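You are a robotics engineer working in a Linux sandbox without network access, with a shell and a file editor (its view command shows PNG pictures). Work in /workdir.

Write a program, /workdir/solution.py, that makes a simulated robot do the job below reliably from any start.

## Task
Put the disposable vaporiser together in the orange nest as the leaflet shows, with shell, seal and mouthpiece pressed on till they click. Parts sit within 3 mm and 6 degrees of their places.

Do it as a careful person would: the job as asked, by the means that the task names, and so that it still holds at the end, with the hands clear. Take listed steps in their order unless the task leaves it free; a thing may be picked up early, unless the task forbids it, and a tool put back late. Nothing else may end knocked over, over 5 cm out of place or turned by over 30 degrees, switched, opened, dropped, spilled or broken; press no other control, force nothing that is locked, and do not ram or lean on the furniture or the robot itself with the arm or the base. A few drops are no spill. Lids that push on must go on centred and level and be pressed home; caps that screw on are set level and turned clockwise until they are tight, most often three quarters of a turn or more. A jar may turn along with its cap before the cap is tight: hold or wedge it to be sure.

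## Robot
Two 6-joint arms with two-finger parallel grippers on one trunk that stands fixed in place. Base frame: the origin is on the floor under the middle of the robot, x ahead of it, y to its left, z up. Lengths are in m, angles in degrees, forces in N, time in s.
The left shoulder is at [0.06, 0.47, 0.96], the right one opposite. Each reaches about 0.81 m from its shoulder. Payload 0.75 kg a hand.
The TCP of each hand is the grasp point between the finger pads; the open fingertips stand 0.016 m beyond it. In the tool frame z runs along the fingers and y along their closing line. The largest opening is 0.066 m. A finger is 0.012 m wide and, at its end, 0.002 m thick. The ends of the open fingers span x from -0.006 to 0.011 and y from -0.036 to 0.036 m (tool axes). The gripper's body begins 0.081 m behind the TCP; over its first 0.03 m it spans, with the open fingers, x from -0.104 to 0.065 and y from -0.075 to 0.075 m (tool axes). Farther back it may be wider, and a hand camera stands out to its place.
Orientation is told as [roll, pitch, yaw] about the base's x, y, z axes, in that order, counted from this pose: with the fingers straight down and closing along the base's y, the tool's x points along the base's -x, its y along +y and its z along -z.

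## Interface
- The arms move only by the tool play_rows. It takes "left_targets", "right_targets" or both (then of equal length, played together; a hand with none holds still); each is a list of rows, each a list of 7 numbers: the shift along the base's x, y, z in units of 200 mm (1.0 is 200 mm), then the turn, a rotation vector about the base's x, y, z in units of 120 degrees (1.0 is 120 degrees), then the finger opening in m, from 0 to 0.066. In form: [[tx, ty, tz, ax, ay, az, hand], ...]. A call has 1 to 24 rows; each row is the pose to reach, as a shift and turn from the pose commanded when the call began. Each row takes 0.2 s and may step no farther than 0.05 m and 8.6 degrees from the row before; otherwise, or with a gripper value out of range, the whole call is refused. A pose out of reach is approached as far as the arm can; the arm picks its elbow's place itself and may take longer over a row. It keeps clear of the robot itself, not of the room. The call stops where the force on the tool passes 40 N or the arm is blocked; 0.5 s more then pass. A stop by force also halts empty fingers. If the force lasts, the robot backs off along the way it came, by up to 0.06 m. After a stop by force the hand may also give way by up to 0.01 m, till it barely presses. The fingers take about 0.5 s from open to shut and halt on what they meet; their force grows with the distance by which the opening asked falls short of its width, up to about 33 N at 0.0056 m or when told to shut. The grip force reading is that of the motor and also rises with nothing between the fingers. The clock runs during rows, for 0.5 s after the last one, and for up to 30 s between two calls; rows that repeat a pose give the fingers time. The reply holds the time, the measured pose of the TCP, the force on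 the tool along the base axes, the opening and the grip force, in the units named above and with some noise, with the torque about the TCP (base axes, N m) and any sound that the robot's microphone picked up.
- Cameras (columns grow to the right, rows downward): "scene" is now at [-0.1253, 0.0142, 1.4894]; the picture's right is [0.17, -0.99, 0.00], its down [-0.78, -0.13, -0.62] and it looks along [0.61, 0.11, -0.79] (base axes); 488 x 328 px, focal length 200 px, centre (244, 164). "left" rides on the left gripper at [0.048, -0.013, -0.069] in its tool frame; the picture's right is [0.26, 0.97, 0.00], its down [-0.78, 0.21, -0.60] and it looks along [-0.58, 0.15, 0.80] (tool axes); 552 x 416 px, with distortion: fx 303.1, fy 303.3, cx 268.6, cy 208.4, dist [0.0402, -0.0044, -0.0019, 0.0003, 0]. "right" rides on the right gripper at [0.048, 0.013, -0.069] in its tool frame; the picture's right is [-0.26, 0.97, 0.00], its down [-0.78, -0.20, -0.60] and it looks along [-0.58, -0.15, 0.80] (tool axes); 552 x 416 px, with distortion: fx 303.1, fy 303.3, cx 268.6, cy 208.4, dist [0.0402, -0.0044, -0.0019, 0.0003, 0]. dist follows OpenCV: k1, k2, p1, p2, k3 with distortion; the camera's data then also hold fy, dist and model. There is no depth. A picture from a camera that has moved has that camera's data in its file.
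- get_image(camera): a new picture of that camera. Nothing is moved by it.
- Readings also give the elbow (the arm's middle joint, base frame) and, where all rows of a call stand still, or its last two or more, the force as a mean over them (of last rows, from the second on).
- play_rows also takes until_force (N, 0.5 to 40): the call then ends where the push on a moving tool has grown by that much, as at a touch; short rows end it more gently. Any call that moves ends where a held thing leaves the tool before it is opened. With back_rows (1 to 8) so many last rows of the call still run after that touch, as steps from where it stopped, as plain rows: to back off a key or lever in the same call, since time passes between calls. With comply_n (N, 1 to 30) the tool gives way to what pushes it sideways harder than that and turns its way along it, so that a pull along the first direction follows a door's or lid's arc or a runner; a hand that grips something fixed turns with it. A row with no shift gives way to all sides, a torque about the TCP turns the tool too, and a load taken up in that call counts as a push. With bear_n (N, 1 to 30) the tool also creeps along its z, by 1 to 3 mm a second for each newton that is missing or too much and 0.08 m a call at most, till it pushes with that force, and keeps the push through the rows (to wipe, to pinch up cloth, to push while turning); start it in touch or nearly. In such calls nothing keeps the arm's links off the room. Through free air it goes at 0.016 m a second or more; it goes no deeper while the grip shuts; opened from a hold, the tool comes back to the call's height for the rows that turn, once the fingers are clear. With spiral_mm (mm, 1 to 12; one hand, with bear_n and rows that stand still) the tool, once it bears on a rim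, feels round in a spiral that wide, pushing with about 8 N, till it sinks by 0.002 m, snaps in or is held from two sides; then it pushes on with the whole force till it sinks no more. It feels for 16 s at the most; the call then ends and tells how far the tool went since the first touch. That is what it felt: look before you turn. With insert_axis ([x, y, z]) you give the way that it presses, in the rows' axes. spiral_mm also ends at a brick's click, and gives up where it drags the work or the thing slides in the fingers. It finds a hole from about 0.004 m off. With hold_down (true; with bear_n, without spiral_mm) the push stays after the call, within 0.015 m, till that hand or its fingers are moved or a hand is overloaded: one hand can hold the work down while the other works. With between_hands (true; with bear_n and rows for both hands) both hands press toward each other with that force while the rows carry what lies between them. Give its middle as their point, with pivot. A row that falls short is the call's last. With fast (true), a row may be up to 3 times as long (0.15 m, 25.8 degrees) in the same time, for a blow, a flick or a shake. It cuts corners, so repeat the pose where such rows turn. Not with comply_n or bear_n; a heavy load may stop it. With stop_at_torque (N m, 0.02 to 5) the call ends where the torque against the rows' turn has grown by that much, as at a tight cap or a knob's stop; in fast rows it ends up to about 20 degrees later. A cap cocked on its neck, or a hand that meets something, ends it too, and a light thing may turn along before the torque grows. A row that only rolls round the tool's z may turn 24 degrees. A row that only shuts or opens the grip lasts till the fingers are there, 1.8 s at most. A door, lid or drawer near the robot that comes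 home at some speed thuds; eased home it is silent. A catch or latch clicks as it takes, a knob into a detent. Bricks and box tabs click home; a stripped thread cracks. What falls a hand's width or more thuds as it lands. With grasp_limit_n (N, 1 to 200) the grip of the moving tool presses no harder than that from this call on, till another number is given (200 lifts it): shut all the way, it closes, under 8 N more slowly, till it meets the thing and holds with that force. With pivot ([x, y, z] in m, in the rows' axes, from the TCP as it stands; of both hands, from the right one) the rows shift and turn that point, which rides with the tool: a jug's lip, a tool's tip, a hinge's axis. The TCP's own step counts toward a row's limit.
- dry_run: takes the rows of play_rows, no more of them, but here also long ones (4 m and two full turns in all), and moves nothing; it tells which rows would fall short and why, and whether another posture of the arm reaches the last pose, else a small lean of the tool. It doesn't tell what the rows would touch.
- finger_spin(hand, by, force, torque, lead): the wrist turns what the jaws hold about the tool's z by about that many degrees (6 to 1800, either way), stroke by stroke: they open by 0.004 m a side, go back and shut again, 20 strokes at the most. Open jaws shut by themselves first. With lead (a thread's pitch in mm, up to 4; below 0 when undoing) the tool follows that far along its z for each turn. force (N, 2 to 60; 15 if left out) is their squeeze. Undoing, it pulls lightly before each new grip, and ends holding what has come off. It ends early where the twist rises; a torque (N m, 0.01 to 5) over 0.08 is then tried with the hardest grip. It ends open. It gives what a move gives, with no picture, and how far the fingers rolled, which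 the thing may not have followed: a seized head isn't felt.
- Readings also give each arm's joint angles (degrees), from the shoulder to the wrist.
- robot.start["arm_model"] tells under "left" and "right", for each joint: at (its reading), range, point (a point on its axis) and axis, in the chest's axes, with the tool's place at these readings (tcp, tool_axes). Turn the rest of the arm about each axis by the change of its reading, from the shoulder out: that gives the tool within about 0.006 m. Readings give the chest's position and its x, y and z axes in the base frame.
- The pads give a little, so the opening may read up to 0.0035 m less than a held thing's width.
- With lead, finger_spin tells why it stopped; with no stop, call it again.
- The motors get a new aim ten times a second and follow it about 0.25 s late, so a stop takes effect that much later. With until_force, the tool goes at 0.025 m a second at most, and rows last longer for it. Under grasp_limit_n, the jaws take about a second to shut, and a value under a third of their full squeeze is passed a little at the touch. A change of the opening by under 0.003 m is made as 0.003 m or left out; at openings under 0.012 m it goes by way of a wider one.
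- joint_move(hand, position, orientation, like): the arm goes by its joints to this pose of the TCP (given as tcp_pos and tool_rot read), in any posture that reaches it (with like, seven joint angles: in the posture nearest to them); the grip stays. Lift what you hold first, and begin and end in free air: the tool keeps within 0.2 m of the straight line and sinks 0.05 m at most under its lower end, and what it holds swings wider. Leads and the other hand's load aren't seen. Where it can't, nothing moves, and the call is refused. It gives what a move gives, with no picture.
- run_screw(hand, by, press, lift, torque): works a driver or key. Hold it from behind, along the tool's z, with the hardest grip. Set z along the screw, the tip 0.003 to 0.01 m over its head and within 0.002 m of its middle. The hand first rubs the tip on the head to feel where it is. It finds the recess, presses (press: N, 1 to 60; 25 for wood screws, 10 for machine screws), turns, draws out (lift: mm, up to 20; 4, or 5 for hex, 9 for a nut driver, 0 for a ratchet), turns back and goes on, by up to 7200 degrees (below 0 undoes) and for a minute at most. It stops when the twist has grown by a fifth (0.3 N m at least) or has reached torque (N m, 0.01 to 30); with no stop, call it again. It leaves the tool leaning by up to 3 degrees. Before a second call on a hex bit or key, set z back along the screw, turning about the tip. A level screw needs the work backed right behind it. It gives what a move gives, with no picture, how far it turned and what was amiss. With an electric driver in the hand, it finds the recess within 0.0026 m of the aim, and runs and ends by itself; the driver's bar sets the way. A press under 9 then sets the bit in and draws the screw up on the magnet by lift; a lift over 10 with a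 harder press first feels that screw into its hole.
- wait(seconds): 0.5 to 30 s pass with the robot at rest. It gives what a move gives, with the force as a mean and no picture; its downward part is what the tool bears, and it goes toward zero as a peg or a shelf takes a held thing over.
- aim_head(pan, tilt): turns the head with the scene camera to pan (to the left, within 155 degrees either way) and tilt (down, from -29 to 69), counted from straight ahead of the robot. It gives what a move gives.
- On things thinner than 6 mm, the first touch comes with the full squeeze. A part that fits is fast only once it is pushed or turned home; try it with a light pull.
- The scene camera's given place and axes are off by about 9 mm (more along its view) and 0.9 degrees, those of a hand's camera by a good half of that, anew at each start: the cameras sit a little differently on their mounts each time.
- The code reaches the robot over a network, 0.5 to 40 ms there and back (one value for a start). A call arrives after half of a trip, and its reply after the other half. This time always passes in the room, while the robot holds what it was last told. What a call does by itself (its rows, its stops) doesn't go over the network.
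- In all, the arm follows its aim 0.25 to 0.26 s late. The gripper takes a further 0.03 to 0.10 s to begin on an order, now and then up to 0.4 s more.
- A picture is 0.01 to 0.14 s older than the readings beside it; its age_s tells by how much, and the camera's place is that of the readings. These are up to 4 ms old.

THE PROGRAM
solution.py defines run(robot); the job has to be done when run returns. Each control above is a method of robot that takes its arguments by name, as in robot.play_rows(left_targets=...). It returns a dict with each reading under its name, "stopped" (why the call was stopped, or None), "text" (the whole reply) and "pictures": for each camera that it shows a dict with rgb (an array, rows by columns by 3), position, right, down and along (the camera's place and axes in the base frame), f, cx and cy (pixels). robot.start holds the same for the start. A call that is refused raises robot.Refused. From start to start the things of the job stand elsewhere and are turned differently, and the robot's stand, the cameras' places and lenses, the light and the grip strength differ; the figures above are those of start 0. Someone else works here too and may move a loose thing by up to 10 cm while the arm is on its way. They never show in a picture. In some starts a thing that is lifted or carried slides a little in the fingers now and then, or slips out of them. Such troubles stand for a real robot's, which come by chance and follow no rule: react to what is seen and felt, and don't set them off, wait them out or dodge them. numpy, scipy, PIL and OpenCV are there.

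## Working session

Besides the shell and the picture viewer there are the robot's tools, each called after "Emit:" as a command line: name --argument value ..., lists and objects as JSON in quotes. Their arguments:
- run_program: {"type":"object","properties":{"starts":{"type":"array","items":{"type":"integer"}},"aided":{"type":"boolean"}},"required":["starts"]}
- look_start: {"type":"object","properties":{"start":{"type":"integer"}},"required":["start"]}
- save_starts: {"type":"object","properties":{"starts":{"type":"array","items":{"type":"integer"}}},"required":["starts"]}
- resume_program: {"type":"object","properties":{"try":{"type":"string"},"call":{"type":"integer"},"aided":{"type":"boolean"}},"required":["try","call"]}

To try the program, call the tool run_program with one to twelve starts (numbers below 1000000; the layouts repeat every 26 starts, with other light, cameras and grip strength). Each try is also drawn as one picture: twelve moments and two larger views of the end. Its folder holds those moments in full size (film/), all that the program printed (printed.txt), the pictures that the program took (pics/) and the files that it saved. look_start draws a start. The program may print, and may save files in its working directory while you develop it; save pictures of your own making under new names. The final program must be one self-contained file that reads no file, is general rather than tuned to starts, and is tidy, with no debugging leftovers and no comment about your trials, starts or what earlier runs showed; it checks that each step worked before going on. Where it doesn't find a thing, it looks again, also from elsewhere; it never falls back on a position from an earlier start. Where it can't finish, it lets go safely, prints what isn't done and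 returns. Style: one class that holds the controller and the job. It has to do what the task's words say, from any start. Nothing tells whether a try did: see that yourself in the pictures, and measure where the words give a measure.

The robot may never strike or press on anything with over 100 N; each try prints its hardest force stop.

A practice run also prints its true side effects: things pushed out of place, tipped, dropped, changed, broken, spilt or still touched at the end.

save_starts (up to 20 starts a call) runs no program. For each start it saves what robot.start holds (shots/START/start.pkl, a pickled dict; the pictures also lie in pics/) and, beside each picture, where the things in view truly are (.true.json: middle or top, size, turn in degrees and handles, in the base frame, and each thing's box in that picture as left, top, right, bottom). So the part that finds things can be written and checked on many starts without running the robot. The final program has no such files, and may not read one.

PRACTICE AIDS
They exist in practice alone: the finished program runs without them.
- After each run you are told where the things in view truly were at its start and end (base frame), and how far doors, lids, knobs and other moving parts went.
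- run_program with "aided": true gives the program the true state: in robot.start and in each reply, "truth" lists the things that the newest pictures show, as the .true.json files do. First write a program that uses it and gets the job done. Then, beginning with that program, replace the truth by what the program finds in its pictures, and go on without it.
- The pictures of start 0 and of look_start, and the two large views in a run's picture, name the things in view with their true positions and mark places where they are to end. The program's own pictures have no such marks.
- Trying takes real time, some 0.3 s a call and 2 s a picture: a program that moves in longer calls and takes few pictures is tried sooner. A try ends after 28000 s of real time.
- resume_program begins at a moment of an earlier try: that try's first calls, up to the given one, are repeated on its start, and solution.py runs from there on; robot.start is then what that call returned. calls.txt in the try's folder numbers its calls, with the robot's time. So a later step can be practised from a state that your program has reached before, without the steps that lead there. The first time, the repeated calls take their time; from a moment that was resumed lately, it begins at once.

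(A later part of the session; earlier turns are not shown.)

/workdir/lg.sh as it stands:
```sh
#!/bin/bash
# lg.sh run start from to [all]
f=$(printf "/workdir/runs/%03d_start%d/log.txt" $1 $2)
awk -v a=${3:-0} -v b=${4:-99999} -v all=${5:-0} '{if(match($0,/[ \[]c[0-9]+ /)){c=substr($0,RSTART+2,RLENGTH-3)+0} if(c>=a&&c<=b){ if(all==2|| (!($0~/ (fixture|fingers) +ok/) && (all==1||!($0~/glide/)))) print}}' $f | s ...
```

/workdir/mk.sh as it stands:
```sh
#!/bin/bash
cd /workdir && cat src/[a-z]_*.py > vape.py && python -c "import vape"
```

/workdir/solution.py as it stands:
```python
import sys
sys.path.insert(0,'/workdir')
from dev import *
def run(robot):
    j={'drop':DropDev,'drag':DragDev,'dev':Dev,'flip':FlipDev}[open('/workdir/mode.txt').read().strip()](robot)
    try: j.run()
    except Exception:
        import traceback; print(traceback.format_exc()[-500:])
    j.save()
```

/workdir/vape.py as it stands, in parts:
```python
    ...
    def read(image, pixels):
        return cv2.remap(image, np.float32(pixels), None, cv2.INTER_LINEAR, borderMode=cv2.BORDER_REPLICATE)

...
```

```bash
cd /workdir; echo dev > mode.txt
python sm.py 34; ./lg.sh 34 52003 508 535 1 | grep -v " shell " | cut -c1-175; echo; ./lg.sh 34 12 555 602 0 | grep -v " shell " | cut -c1-175
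```

```text
 12 s |endc:s.T!...!.I.(*L. |core:.T....I.(.L. |shel:s.T....d.Ls.T....Ix(x(xL.T....d*Ls!.T....I*HI.(.(.oL.P..<snap>. |seal:s.T....I.(.L.H.T....d!.Ls.T....I.(.L.P..<snap>. |mout:s.T....d*Ls.T...*HIx(.oO*HI.(.L.H.T*...d.Ls.T...!.I<drop>H |seal:. |mout:s.T..!.*HI*HI.(.L.P..<snap>. maxF13
52003 s |endc:s.T!....I.(.L. |core:.T....I.(.L. |shel:s.T....I.(.(.oL.T....d.Ls!.T....I.(.(.oL.P..<snap>. |seal:s.T....I.(.L.H.T....d.Ls.T....I.(.L.P..<snap>. |mout:s.T....d.Ls.T....I.(.L.H.T....d.Ls.T...Hs.T....I.(.L.P..<snap>. maxF14
 pic113 c509 l mouthpiece ok n119 q0.97 m0.54 s2.8 [0.4 -0.4 1.5 0.3 -0.1 -0.1] ERR [0 0.4 -0.4] y-0 t0
 grasp left lean20 w23 q[58 42 78 3 80 -1.]
TAKE mouthpiece c509 t972 pic113 None at [-151 20.4 17.6] tilt0
 pic114 c512 l mouthpiece ok n119 q0.87 m0.60 s2.9 [-0.5 -0.3 1 -0.1 0.5 0.3] || n119 q0.87 m0.61 s2.5 [-0.5 -0.3 1.1 -0.2 0.5 0.5] ERR [0.1 0.1 -0.8] y-0 t0
 glide c513 miss[-0.5 -0.4 -2 -0.2 -0.1 -0.1] F[0 -2 2.]
 pic115 c514 l mouthpiece ok n127 q0.85 m0.56 s1.7 [0.4 0 0.4 -0.3 0.2 0.2] || n128 q0.86 m0.55 s1.2 [0.4 0 0.6 -0.2 0.2 0.4] ERR [0.2 0.1 -1.] y-0 t0
 glide c515 miss[-0.8 -0.8 0.7 -0.1 0.1 -0.] F[1 -3 3.]
 pic116 c516 l mouthpiece ok n125 q0.90 m0.52 s2.3 [0 0.3 -0.1 0.7 0.4 0.3] || n125 q0.90 m0.52 s2.1 [0 0.3 -0.2 0.7 0.5 0.3] ERR [0.2 0.1 -0.9] y-0 t1
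 glide c517 miss[-0.4 0.7 -1.1 0 0.1 0.] F[-3 6 1.]
 glide c520 miss[0.4 0.1 0.1 -0.1 0 -0.] F[-1 0 -4.]
HITCH c520 pic116 the mouthpiece was missed
LOCATE mouthpiece c520 t990 pic116 None at [-150.8 20.1 17.1] tilt1
SEARCH c520 t990 pic116 
 pic117 c523 l mouthpiece ok n118 q0.89 m0.59 s2.3 [-0.6 -0.5 0.8 0.1 0.5 0.1] ERR [0.5 0 -0.4] y-0 t0
 grasp left lean20 w23 q[59 21 119 2 20 0.]
TAKE mouthpiece c523 t993 pic117 None at [-150.5 20 17.6] tilt0
 pic118 c527 l mouthpiece ok n147 q0.99 m0.69 s2.0 [0 0 1.1 -0.1 0 -0.2] || n146 q1.00 m0.69 s1.3 [-0.1 0 1.3 0.1 0 -0.1] ERR [0.7 -0.3 -0.5] y-0 t0
 glide c528 miss[-0.8 1 -2 0.2 0.1 -0.3] F[-3 4 1.]
 pic119 c529 l mouthpiece ok n167 q0.98 m0.65 s2.1 [0.1 0.3 0 -0.6 -0.3 -0.] || n167 q0.91 m0.67 s3.9 [0.1 0.6 0.3 1.7 -0.3 0.3] ERR [0.8 -0.3 -0.3] y-0 t0
 glide c530 miss[0.1 0.2 -2 0 0 -0.2] F[-2 4 2.]
 pic120 c531 l mouthpiece ok n186 q0.96 m0.58 s1.3 [-0.1 0.2 -0.2 -0.4 -0.2 0.] || n186 q0.90 m0.63 s5.1 [-0.1 0.4 0.2 2.3 -0.3 0.3] ERR [0.7 -0.3 -0.2] y-0 t1
 glide c532 miss[0 0.9 -1.3 0.1 0.2 0.3] F[-2 4 2.]
 glide c533 miss[0.6 -0.9 0.9 -0.2 -0.2 -0.3] F[1 -1 -4.]
 glide c534 miss[-1.1 0.9 -0.2 0.1 0.2 0.1] F[3 -3 -1.]
 glide c535 miss[-0.9 -0.5 0 -0.2 0 -0.2] F[-2 3 3.]

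 pic125 c556 l mouthpiece ok n138 q1.00 m0.65 s1.4 [0.4 0.2 0 -0.1 0.3 0.2] || n138 q1.00 m0.65 s0.9 [0.4 0.2 0 -0.1 0.3 0.2] ERR [-0.2 0.2 -1.] y0 t1
 pic126 c558 l mouthpiece ok n129 q1.00 m0.57 s5.5 [0 0.4 -0.3 2.3 0.6 0.4] || n129 q0.99 m0.57 s5.5 [0 0.4 -0.4 2.3 0.6 0.4] ERR [-0.1 0.1 -0.9] y-0 t1
 pic127 c562 l fixture BAD n22 q0.55 m0.46 s0.7 [0.1 -0.3 -0.1 0 0 -0.1]
 pic127 c562 l mouthpiece ok n92 q1.00 m0.66 s1.9 [0 -0.1 0.1 1.2 0.9 1.9] || n91 q1.00 m0.66 s0.6 [0 -0.1 0.1 1.2 1 1.9] ERR [-0.1 0.6 -1.7] y-0 t1
INSERT mouthpiece c562 t1054 pic127 left at [-149.1 20.6 46.3] tilt3
 CARRY mouthpiece z 69 186 135 rows24
 [c563 play_rows] stopped in row 8 (left hand): the held thing left the tool; the commanded pose is now the measured one
HITCH c563 pic127 the left arm was stopped
CK seal call 565 clock 1060
LOCATE seal c565 t1060 pic127 None at [0 0 94.] tilt0
 pic128 c568 l seal ok n48 q1.00 m0.66 s1.2 [-0.2 -0.2 -0.6 -0.3 0.1 0.1] || n45 q1.00 m0.66 s0.3 [-0.1 -0.1 -1 -0.3 0 0.1] ERR [-0.5 -0.1 1.2] y-0 t0
CK mouthpiece call 568 clock 1066
LOCATE mouthpiece c568 t1066 pic128 None at [-149.6 22.3 185.1] tilt3
SEARCH c568 t1066 pic128 
 pic135 c582 l mouthpiece ok n112 q0.82 m0.41 s2.3 [-0.9 -0.2 1.3 0.1 -0.7 1.] ERR [-0.7 -0.1 -0.2] y-1 t-0
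 grasp left lean53 w40 q[9 37 114 50 70 -148.]
TAKE mouthpiece c582 t1110 pic135 None at [-97.7 199.9 10.8] tilt113
 pic136 c586 l mouthpiece ok n189 q0.72 m0.47 s3.6 [0.3 -0.3 0.2 -1.5 0.8 -0.4] || n190 q0.73 m0.47 s3.2 [0.3 -0.3 0.2 -1.6 1.1 -0.2] ERR [-0.6 -0.1 -0.3] y0 t1
 pic137 c588 l mouthpiece ok n167 q0.61 m0.37 s2.1 [0.3 0.1 0.3 -0.6 0.1 -0.3] || n166 q0.60 m0.38 s1.5 [0.2 0 0.4 -0.8 0.5 -0.1] ERR [-0.5 -0.2 -0.3] y0 t1
 pic138 c590 l fixture BAD n29 q0.52 m0.32 s0.6 [0 -0.2 0.1 0.1 0 -0.]
 pic138 c590 l mouthpiece ok n148 q0.49 m0.33 s1.9 [-0.1 0.6 -0.1 -0.2 -0.2 -0.2] || n151 q0.48 m0.33 s1.5 [-0.1 0.6 -0.1 -0.2 -0.3 -0.2] ERR [-0.5 -0.2 -0.1] y0 t1
 pic139 c595 l mouthpiece ok n107 q0.33 m0.28 s1.5 [-0.3 0.5 -0.2 -0.8 -1.2 -0.9] || *n109 q0.62 m0.35 s1.5 [-0.2 2.5 -0.5 -8 0.3 -0.3] ERR [-0.3 0.5 2.7] y2 t9
HITCH c595 pic139 the mouthpiece has slid in the fingers
INSERT mouthpiece c595 t1134 pic139 left at [-98.3 200.5 43.7] tilt122
 CARRY mouthpiece z 63 170 135 rows35
 pic140 c598 l mouthpiece ok n97 q0.30 m0.29 s1.6 [0 -0.2 0.1 0.7 -0.1 -0.1] || *n83 q0.78 m0.37 s1.7 [-0.1 -1.7 -0.2 11.4 1.1 0.7] ERR [0 0 0.2] y-0 t2
HITCH c598 pic140 the mouthpiece has slid in the fingers
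INSERT mouthpiece c599 t1148 pic140 left at [-1.2 1.7 160.5] tilt11
 pic141 c601 l mouthpiece ok n88 q0.77 m0.38 s0.4 [0 0 0.1 0 0.1 0.1] || n88 q0.76 m0.37 s0.1 [0 0 0.1 0 0.2 0.1] ERR [-0.1 0.1 0.9] y0 t-2
PASS_RIM mouthpiece c601 t1152 pic141 left at [-0.1 1.1 131.9] tilt0
```

```bash
cd /workdir && ./mk.sh && cp vape.py solution.py && cp vape.py final_b.py && wc -l solution.py && python -c "import ast;ast.parse(open('solution.py').read())" && cat solution.py | sed -n 1,400p
```

```text
1490 solution.py
"""Put a disposable vaporiser together in its orange nest.

The arms are soft and their readings are off, so the job is steered by the hand cameras. Edge
models of the nest, the fingers and the parts are fitted to each picture, and one Kalman filter
learns from these fits both the arms' errors and where the parts are, on the bench or in a hand.
A planner picks arm and grasp for each part, with a stop on the bench where no single grasp will do.

Poses are 4 x 4 matrices in metres. The station frame has its origin on the bench under the middle
of the nest, x away from the robot and z up. A part's frame lies in its middle, with x along its
width, y through its thickness and z toward the mouthpiece.
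"""
import re
from contextlib import suppress
from itertools import accumulate, product
from types import SimpleNamespace as Record

import cv2
import numpy as np
from numpy.linalg import inv, norm
from scipy.spatial.transform import Rotation

MM, DEG = 1e-3, np.pi / 180
X, Y, Z = range(3)


# ---------------------------------------------------------------- poses

def shift(x=0., y=0., z=0.):
    """Pure translation; like most helpers here it also takes arrays."""
    place = np.stack(np.broadcast_arrays(x, y, z), -1)
    pose = np.tile(np.eye(4), place.shape[:-1] + (1, 1))
    pose[..., :3, 3] = place
    return pose


def spin(axis, angle):
    """Pure rotation about one of the axes."""
    pose, i, j = shift(np.zeros(np.shape(angle))), (axis + 1) % 3, (axis + 2) % 3
    pose[..., i, i] = pose[..., j, j] = np.cos(angle)
    pose[..., j, i], pose[..., i, j] = np.sin(angle), -np.sin(angle)
    return pose


def nudge(pose, step):
    """Shift a pose by step[:3] and turn it about its own origin by the rotation vector step[3:]."""
    step = np.array(step, float)
    turn = Rotation.from_rotvec(step[..., 3:]).as_matrix() @ pose[..., :3, :3]
    moved = shift(*np.moveaxis(pose[..., :3, 3] + step[..., :3], -1, 0))
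    moved[..., :3, :3] = turn
    return moved


def between(a, b):
    """The step that nudges pose a onto pose b."""
    turn = Rotation.from_matrix(b[..., :3, :3] @ np.swapaxes(a[..., :3, :3], -1, -2))
    return np.concatenate([b[..., :3, 3] - a[..., :3, 3], turn.as_rotvec()], -1)


def carry(pose, points):
    """Take points out of a pose's frame."""
    return points @ np.swapaxes(pose[..., :3, :3], -1, -2) + pose[..., None, :3, 3]


def spread(mm, degrees):
    """Standard deviations of a step."""
    return np.r_[np.ones(3) * mm * MM, np.ones(3) * degrees * DEG]


# ---------------------------------------------------------------- the arms

SIDE = {'left': -1, 'right': 1}
SHOULDER = {hand: shift(.06, -.47 * side, .96) for hand, side in SIDE.items()}
MOUNT = {hand: shift(.0478, .0127 * side, -.0686) @ spin(Z, (14.85 * side - 90) * DEG)
         @ spin(X, 36.63 * DEG) @ spin(Z, np.pi) for hand, side in SIDE.items()}
TOOL_DOWN = spin(Y, np.pi)
UPPER_ARM, ELBOW_OFFSET, FOREARM, HAND_LENGTH = .3, .06, .3, .1997
JOINT_RANGE = np.array([[-100, -70, 26, -150, 14, -165], [100, 66, 160, 150, 120, 165]]) * DEG
JOINT_STIFFNESS = np.array([43., 265, 227, 10, 37, 10])


def links(hand, q):
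    """Frames of the six links, the last at the TCP, relative to the shoulder."""
    q, side = np.moveaxis(q, -1, 0), SIDE[hand]
    return list(accumulate([
        spin(Z, side * q[0]), spin(Y, q[1]), shift(ELBOW_OFFSET, 0, UPPER_ARM) @ spin(Y, q[2]),
        shift(z=FOREARM) @ spin(Z, side * q[3]), spin(Y, q[4]),
        spin(Z, side * q[5]) @ shift(z=HAND_LENGTH)], np.matmul))


def joints_for(hand, pose):
    """Joint angles for a tool pose relative to the shoulder; a pose too far off gives a straight arm."""
    x, y, z = np.moveaxis(pose[..., :3, 3] - HAND_LENGTH * pose[..., :3, Z], -1, 0)
    upper, lean = np.hypot(ELBOW_OFFSET, UPPER_ARM), np.arctan2(ELBOW_OFFSET, UPPER_ARM)
    bend = np.arccos(np.clip((x * x + y * y + z * z - upper ** 2 - FOREARM ** 2) / (2 * upper * FOREARM), -1, 1))
    waist, elbow, side = np.arctan2(y, x), bend + lean, SIDE[hand]
    shoulder = (np.arctan2(np.hypot(x, y), z) - lean
                - np.arctan2(FOREARM * np.sin(bend), upper + FOREARM * np.cos(bend)))
    m = spin(Y, -shoulder - elbow) @ spin(Z, -waist) @ pose
    return np.stack([side * waist, shoulder, elbow, side * np.arctan2(m[..., 1, 2], m[..., 0, 2]),
                     np.arccos(np.clip(m[..., 2, 2], -1, 1)), side * np.arctan2(m[..., 2, 1], -m[..., 2, 0])], -1)


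def joint_margin(q):
    """How far the joints are from their nearest limit."""
    return np.minimum(q - JOINT_RANGE[0], JOINT_RANGE[1] - q).min(-1)


def joint_torques(hand, frames, point, force, upto=6):
    """Torques that a force on a point of link number upto puts on the joints."""
    side, torques = SIDE[hand], []
    for k, (axis, sign) in enumerate([(Z, side), (Y, 1), (Y, 1), (Z, side), (Y, 1), (Z, side)]):
        moment = np.cross(point - frames[k][..., :3, 3], force)
        torques.append(sign * (k < upto) * (moment * frames[k][..., :3, axis]).sum(-1))
    return np.stack(torques, -1)


def gravity_torques(hand, q):
    frames = links(hand, q)
    masses = [(2, (.04, 0, .21), .8), (3, (0, 0, .15), .75), (6, (-.005, 0, -.115), .75)]
    return sum(joint_torques(hand, frames, (frames[link - 1] @ shift(*at))[..., :3, 3], [0, 0, -9.81 * kg], link)
               for link, at, kg in masses)


def joint_play(hand, q):
    """Middle and half width of the band in which friction leaves a joint off its command."""
    reach = norm(links(hand, q)[3][:2, 3])
    return (np.array([0, 3. * reach, .31, -.01, .03, .02]) * DEG,
            np.array([.14, .42 + 1.55 * reach, .31, .11, .19, .15]) * DEG)


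# ---------------------------------------------------------------- shapes, given in millimetres

BENCH, DARK, WHITE, TEAL, YELLOW, ORANGE, GREY, ANY, OTHER = range(9)


def outline(x, y, z, radius=0., at=(0, 0)):
    """A level rectangle of half sizes x and y, with round corners if a radius is given."""
    angle = (np.arange(4)[:, None] + (np.linspace(0, 1, 5) if radius else .5)) * np.pi / 2
    u = np.array([[1], [-1], [-1], [1]]) * (x - radius) + radius * np.cos(angle)
    v = np.array([[1], [1], [-1], [-1]]) * (y - radius) + radius * np.sin(angle)
    return np.c_[u.ravel() + at[0], v.ravel() + at[1], np.full(u.size, z)]


def oval(x, y, z, power=2., at=(0, 0), corners=16):
    angle = np.arange(corners) * 2 * np.pi / corners
    unit = np.c_[np.cos(angle), np.sin(angle)]
    return np.c_[np.sign(unit) * np.abs(unit) ** (2 / power) * [x, y] + at, np.full(corners, z)]


def loft(rings, colours, tube=False):
    """A solid through the rings as (corners, triangles, their colours); a tube has no lids."""
    n, count, corners = len(rings[0]), len(rings), np.vstack(rings)
    colours = list(colours) if np.ndim(colours) else [colours] * count
    i, faces, paint = np.arange(n), [], []
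    j = (i + 1) % n
    for k in range(count - (not tube)):
        a, b = k * n, (k + 1) % count * n
        faces += [np.c_[a + i, a + j, b + j], np.c_[a + i, b + j, b + i]]
        paint += [colours[k]] * 2 * n
    if not tube:
        last, hub = (count - 1) * n, np.full(n, count * n)
        corners = np.vstack([corners, rings[0].mean(0), rings[-1].mean(0)])
        faces += [np.c_[j, i, hub], np.c_[last + i, last + j, hub + 1]]
        paint += [colours[0]] * n + [colours[-1]] * n
    faces = np.vstack(faces)
    return corners, faces if np.linalg.det(corners[faces]).sum() > 0 else faces[:, ::-1], paint


def build(solids, origin=0.):
    """One mesh in metres, with the edges that can show in a picture."""
    first = np.cumsum([0] + [len(solid[0]) for solid in solids])
    corners = (np.vstack([solid[0] for solid in solids]) - [0, 0, origin]) * MM
    faces = np.vstack([solid[1] + k for solid, k in zip(solids, first)])
    colours = np.concatenate([solid[2] for solid in solids])
    a, b, c = np.moveaxis(corners[faces], 1, 0)
    normals = np.cross(b - a, c - a)
    normals /= norm(normals, axis=1, keepdims=True) + 1e-18
    beside = {}
    for face, triangle in enumerate(faces.tolist()):
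        for k in range(3):
            beside.setdefault(tuple(sorted((triangle[k], triangle[k - 1]))), []).append(face)
    ends, sides = np.array(list(beside)), np.array(list(beside.values()))
    flatness = (normals[sides[:, 0]] * normals[sides[:, 1]]).sum(1)
    border = colours[sides[:, 0]] != colours[sides[:, 1]]
    keep = (flatness < .99999) | border
    return Record(corners=corners, faces=faces, colours=colours, normals=normals,
                  ends=ends[keep], sides=sides[keep], sharp=((flatness < .82) | border)[keep])


def fixture_mesh():
    """The nest and, beside it, the core's holder."""
    holder = (-10, 130)
    solids = [loft([outline(24.8, 51.7, z) for z in (3.8, 6)], [ANY, WHITE]),
              loft([outline(14.9, 37.8, z, at=holder) for z in (2, 3.9)], [ANY, WHITE]),
              loft([outline(x, y, z, at=holder) for x, y, z in
                    [(14, 21.9, 3.9), (14, 21.9, 24), (8.4, 14.8, 24), (8.4, 14.8, 6)]], WHITE)]
    for side in (-1, 1):
        solids.append(loft([outline(20, 4.8 - cut, z, at=(0, side * (25.2 + cut)))
                            for cut, z in [(0, 6), (0, 22), (1, 24)]], ORANGE))
        solids += [loft([outline(3.5 - cut, 5.2, z, at=(front * (16.4 + cut), side * 15.2))
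                         for cut, z in [(0, 6), (0, 22), (1, 24)]], ORANGE) for front in (-1, 1)]
        solids.append(loft([oval(4, 4, z, at=(0, 45 * side)) for z in (6, 8.8)], ANY))
        solids.append(loft([oval(4, 4, z, at=(holder[0], holder[1] + 31 * side)) for z in (3.9, 6.6)], ANY))
    return build(solids)


def finger_section(z):
    """Least and greatest x and y of a finger at height z of the tool, y counted from the pad."""
    back = 18.1 - z
    return -1.43 - .357 * back, 8.55 + .2 * back, .0975 * back, 1.74 + .438 * back


def finger_mesh(gap):
    solids = []
    for side in (-1, 1):
        sections = [(finger_section(z), z) for z in (18.1, -22, -60)]
        solids.append(loft([outline((x1 - x0) / 2, (y1 - y0) / 2, z,
                                    at=((x0 + x1) / 2, side * (gap / MM + y0 + y1) / 2))
                            for (x0, x1, y0, y1), z in sections], DARK))
    return build(solids)


def walls(*rings):
    """Outlines from rows of (half width, half thickness, corner radius, height)."""
    return [outline(x, y, z, radius) for x, y, radius, z in rings]


MESHES = {
    'fixture': fixture_mesh(),
    'end cap': build([loft(walls(
        (20, 12.25, 8.7, 0), (20, 12.25, 8.7, 5.9), (17.65, 9.73, 6.6, 5.9), (17.65, 9.73, 6.6, 14.6),
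        (17.3, 9.4, 6.3, 16), (14.2, 7.6, 3.3, 16), (14.2, 7.6, 3.3, 6)), DARK)], 8),
    'core': build([
        loft(walls((14, 7.5, 2, 0), (14, 7.5, 2, 38)), DARK),
        loft([oval(15.85, 9.1, z, 2.7, corners=28) for z in (38, 41.5)], WHITE),
        loft([oval(15.85 - cut, 9.2 - cut, z, 2.7, corners=28) for cut, z in [(0, 41.5), (0, 69.8), (.5, 70.3)]],
             YELLOW),
        loft([oval(1, 1, z, corners=8) for z in (70.3, 80)], WHITE)], 40),
    'shell': build([loft(walls(*[(20, 12.4, 8.8, z) for z in (0, 68, 73, 78)],
                               *[(18.8, 11.2, 7.6, z) for z in (78, 0)]),
                         [TEAL, WHITE, TEAL, TEAL, ANY, TEAL], tube=True)], 39),
    'seal': build([
        loft(walls(*[(17.5 - cut, 10 - cut, 6.45 - cut, z) for cut, z in
                     [(2.1, 0), (0, 3.1), (0, 5), (2.3, 8.1), (0, 11.2), (0, 11.9), (1, 17.3)]]), WHITE),
        loft([oval(r, r, z) for r, z in [(4.8, 17.3), (4.8, 21), (2.4, 21), (2.4, 17.4)]],
             [WHITE, WHITE, DARK, DARK])], 10.5),
    'mouthpiece': build([loft(walls(
        (18.6, 10.9, 7.3, 13), (18.6, 10.9, 7.3, 0), (20, 12.35, 8.7, 0), (20, 12.55, 8.7, 15.8),
        (19.06, 10.8, 6.8, 18.3), (11.9, 6.2, 5.4, 25.8), (11, 4.75, 4.3, 35.25), (10.5, 4.3, 3.8, 36)), DARK)], 18),
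}


# ---------------------------------------------------------------- pictures
# A scene maps names to (mesh, pose in the camera's frame).

def edge_directions(image):
    """The way that edges run at each pixel, as a vector of twice their angle that is long where they are clear."""
    across, down = (np.atleast_3d(cv2.Sobel(image, cv2.CV_32F, *order)) / 8 for order in [(1, 0), (0, 1)])
    vectors = np.dstack([(across ** 2 - down ** 2).sum(2), (2 * across * down).sum(2)])
    return cv2.GaussianBlur(vectors / ((across ** 2 + down ** 2).sum(2, keepdims=True) + 36), (0, 0), 1.2)


def develop(shot, tint):
    """Undistort a picture and tell for each pixel how well it matches each colour."""
    f, (height, width) = shot['f'], shot['rgb'].shape[:2]
    lens = np.array([[f, 0, shot['cx']], [0, shot.get('fy', f), shot['cy']], [0, 0, 1]])
    ideal = np.array([[f, 0, shot['cx']], [0, f, shot['cy']], [0, 0, 1]])
    maps = cv2.initUndistortRectifyMap(lens, np.array(shot.get('dist', np.zeros(5)), float), None, ideal,
                                       (width, height), cv2.CV_32FC1)
    rgb = cv2.remap(shot['rgb'] / np.float32(tint), *maps, cv2.INTER_CUBIC, borderMode=cv2.BORDER_REPLICATE)
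    rgb = cv2.GaussianBlur(rgb.clip(0, 250), (0, 0), .7)
    red, blue = (np.log((rgb[..., k] + 6) / (rgb[..., 1] + 6)) for k in (0, 2))
    bright = rgb.max(2)

    def over(value, limit, softness):
        return .5 + .5 * np.tanh((value - limit) / softness)

    grey = over(red, -.2, .08) * over(.22, red, .06) * over(blue, -.25, .08)
    dark = over(21, np.ptp(rgb, axis=2), 8) * over(115, bright, 30)
    teal = over(-.25, red, .12) * over(blue, -.02, .035)
    match = [over(-.17, red, .08) * (1 - teal), dark, grey * over(bright, 80, 24), teal,
             over(red, -.12, .08) * over(.26, red, .06) * over(-.24, blue, .08),
             over(red, .22, .06) * over(-.3 * red, blue, .08), grey * over(bright, 45, 20), np.full_like(red, .5)]
    return Record(f=f, centre=ideal[:2, 2], size=np.array([width, height]), rgb=rgb, match=np.float32(match),
                  directions=edge_directions(rgb))


def project(picture, points):
    return points[..., :2] / np.maximum(points[..., 2:], MM) * picture.f + picture.centre


def rays(picture, pixels):
    return np.c_[(pixels - picture.centre) / picture.f, np.ones(len(pixels))]


def cast(scene, directions):
    """Depth, name, colour and surface normal of what each ray meets first."""
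    low, high = directions[:, :2].min(0), directions[:, :2].max(0)
    planes, names, colours, normals = [], [], [], []
    for name, (mesh, pose) in scene.items():
        t = carry(pose, mesh.corners)[mesh.faces]
        flat = t[..., :2] / np.maximum(t[..., 2:], MM)
        sides = np.cross(t[:, [1, 2, 0]], t[:, [2, 0, 1]])
        volume = (sides[:, 0] * t[:, 0]).sum(1)
        k = (volume < -1e-13) & (flat.max(1) > low).all(1) & (flat.min(1) < high).all(1) & (t[..., Z].max(1) > 0)
        planes.append(sides[k] / volume[k, None, None])
        names += [name] * k.sum()
        colours.append(mesh.colours[k])
        normals.append(mesh.normals[k] @ pose[:3, :3].T)
    planes, directions = np.float32(np.concatenate(planes + [np.zeros((1, 3, 3))])), np.float32(directions.T)
    a, b, c = (planes[:, k] @ directions for k in range(3))
    nearness = np.where((a >= 0) & (b >= 0) & (c >= 0), a + b + c, 0)
    nearness[-1] = 1e-3
    hit = nearness.argmax(0)
    return (1 / nearness[hit, np.arange(len(hit))], np.array(names + ['bench'])[hit],
            np.concatenate(colours + [[BENCH]])[hit], np.vstack(normals + [np.zeros(3)])[hit])


def visible_edges(picture, scene, name, camera):
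    """Points on those edges of a body that ought to show, with the colours on their two sides."""
    mesh, pose = scene[name]
    corners = carry(pose, mesh.corners)
    facing = (((mesh.normals @ pose[:3, :3].T) * corners[mesh.faces[:, 0]]).sum(1) < 0)[mesh.sides]
    ends = corners[mesh.ends[(facing[:, 0] != facing[:, 1]) | (mesh.sharp & facing[:, 0])]]
    ends = ends[ends[..., Z].min(1) > .01]
    along = np.diff(project(picture, ends), axis=1)[:, 0]
    length = norm(along, axis=1) + 1e-9
    marks = np.arange(1, length.sum(), np.clip(length.sum() / 500, 2, 6))
    edge = np.searchsorted(np.cumsum(length), marks)
    rest = ((np.cumsum(length)[edge] - marks) / length[edge])[:, None]
    weights = np.c_[rest, 1 - rest] / ends[edge, :, Z]
    points = (ends[edge] * weights[..., None]).sum(1) / weights.sum(1, keepdims=True)
    pixels, across = project(picture, points), (along / length[:, None])[edge, ::-1] * [1, -1]
    inside = (pixels > 4).all(1) & (pixels < picture.size - 5).all(1)
    if inside.sum() < 20:
        return None
    points, pixels, across = points[inside], pixels[inside], across[inside]
    probes = np.vstack([pixels + step * across for step in (-2.2, -.3, 0, .3, 2.2)])
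    depth, names, colour, normal = cast(scene, rays(picture, probes))
    sight = rays(picture, probes) @ camera[:3, :3].T
    ahead = camera[X, 3] - camera[Z, 3] * sight[:, X] / np.minimum(sight[:, Z], -1e-6)
    colour[(colour == BENCH) & ((ahead < BENCH_FRONT) | (ahead > BENCH_BACK))] = OTHER
    depth, names, colour, light = (value.reshape(5, -1) for value in (depth, names, colour, normal @ camera[Z, :3]))
    fold = light[3] - light[1]
    shaded = (np.abs(fold) > .25) & (np.abs(light[0] - light[1]) < .25) & (np.abs(light[3] - light[4]) < .25)
    k = ((depth[1:4].max(0) > points[:, Z] - .4 * MM) & (depth[2] > points[:, Z] - .6 * MM)
         & (names[[1, 3]] == name).any(0) & (colour[0] == colour[1]) & (colour[3] == colour[4])
         & ((colour[0] != colour[4]) | shaded))
    if name == 'fingers':
        k &= (carry(inv(pose), points)[:, Z] > -18 * MM) & (colour[0] != colour[4])
    if k.sum() < 20:
        return None
    colour[(colour == WHITE) & (light < .6) & (colour[0] != colour[4])] = GREY
    points, across = points[k], across[k]
    pull = np.c_[across, -(across * points[:, :2]).sum(1) / points[:, Z]] * picture.f / points[:, 2:]
    return Record(pixels=pixels[k], across=across, before=colour[0, k], after=colour[4, k], fold=fold[k],
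                  rate=np.c_[pull, np.cross(points - pose[:3, 3], pull)])


def edge_candidates(picture, edges, radius):
    """For each edge point, the offsets and merits of the best steps in the picture across it."""
    def read(image, pixels):
        return cv2.remap(image, np.float32(pixels), None, cv2.INTER_LINEAR, borderMode=cv2.BORDER_REPLICATE)

    offsets = np.arange(-radius - 2, radius + 2.1, .5)
    line = edges.pixels[:, None] + offsets[:, None] * edges.across[:, None]
    along = edges.across[:, None, ::-1] * [1, -1]
    profile = np.mean([read(picture.rgb, line + k * along) for k in (-1.2, 0, 1.2)], 0)
    change = profile[:, 4:-2] - profile[:, 2:-4]
    slope = norm(change, axis=2)
    left, here, right = slope[:, :-2], slope[:, 1:-1], slope[:, 2:]
    peak = (here > left) & (here >= right)
    offsets = offsets[4:-4] + peak * .25 * (left - right) / np.minimum(left - 2 * here + right, -1e-6)
    match, point = np.array([read(layer, line) for layer in picture.match]), np.arange(len(line))
    match = np.concatenate([match, [.4 - .4 * match[np.minimum(edges.before, edges.after), point]]])
    agree = (match[edges.before, point, :-8] + .12) * (match[edges.after, point, 8:] + .12)
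    plain = (edges.before == edges.after)[:, None]
    agree *= ~plain | (change[:, 1:-1].sum(2) * edges.fold[:, None] > 0)
    here = here * np.where(plain & (edges.before == DARK)[:, None], 2, 1)
    merit = peak * np.clip((here - 1.5) / 9, 0, 1) * np.minimum(2 * agree, 1) * (1 - .4 * np.exp(-here / 25))
    best = np.argsort(-merit, axis=1)[:, :5]
    return np.take_along_axis(offsets, best, 1), np.take_along_axis(merit, best, 1)


def paint(picture, scene):
    """The colour that each pixel ought to have."""
    triangles, colours = [], []
    for mesh, pose in scene.values():
        t = carry(pose, mesh.corners)[mesh.faces]
        k = (((mesh.normals @ pose[:3, :3].T) * t[:, 0]).sum(1) < 0) & (t[..., Z].min(1) > .005)
        triangles.append(t[k])
        colours.append(mesh.colours[k])
    triangles, colours = np.concatenate(triangles), np.concatenate(colours)
    pixels = np.int32(np.round(project(picture, triangles) * 16))
    image = np.zeros(picture.size[::-1], np.uint8)
    for k in np.lexsort((-norm(triangles.mean(1), axis=1), colours == ORANGE)):
        cv2.fillConvexPoly(image, pixels[k], int(colours[k]), shift=4)
    return image
```

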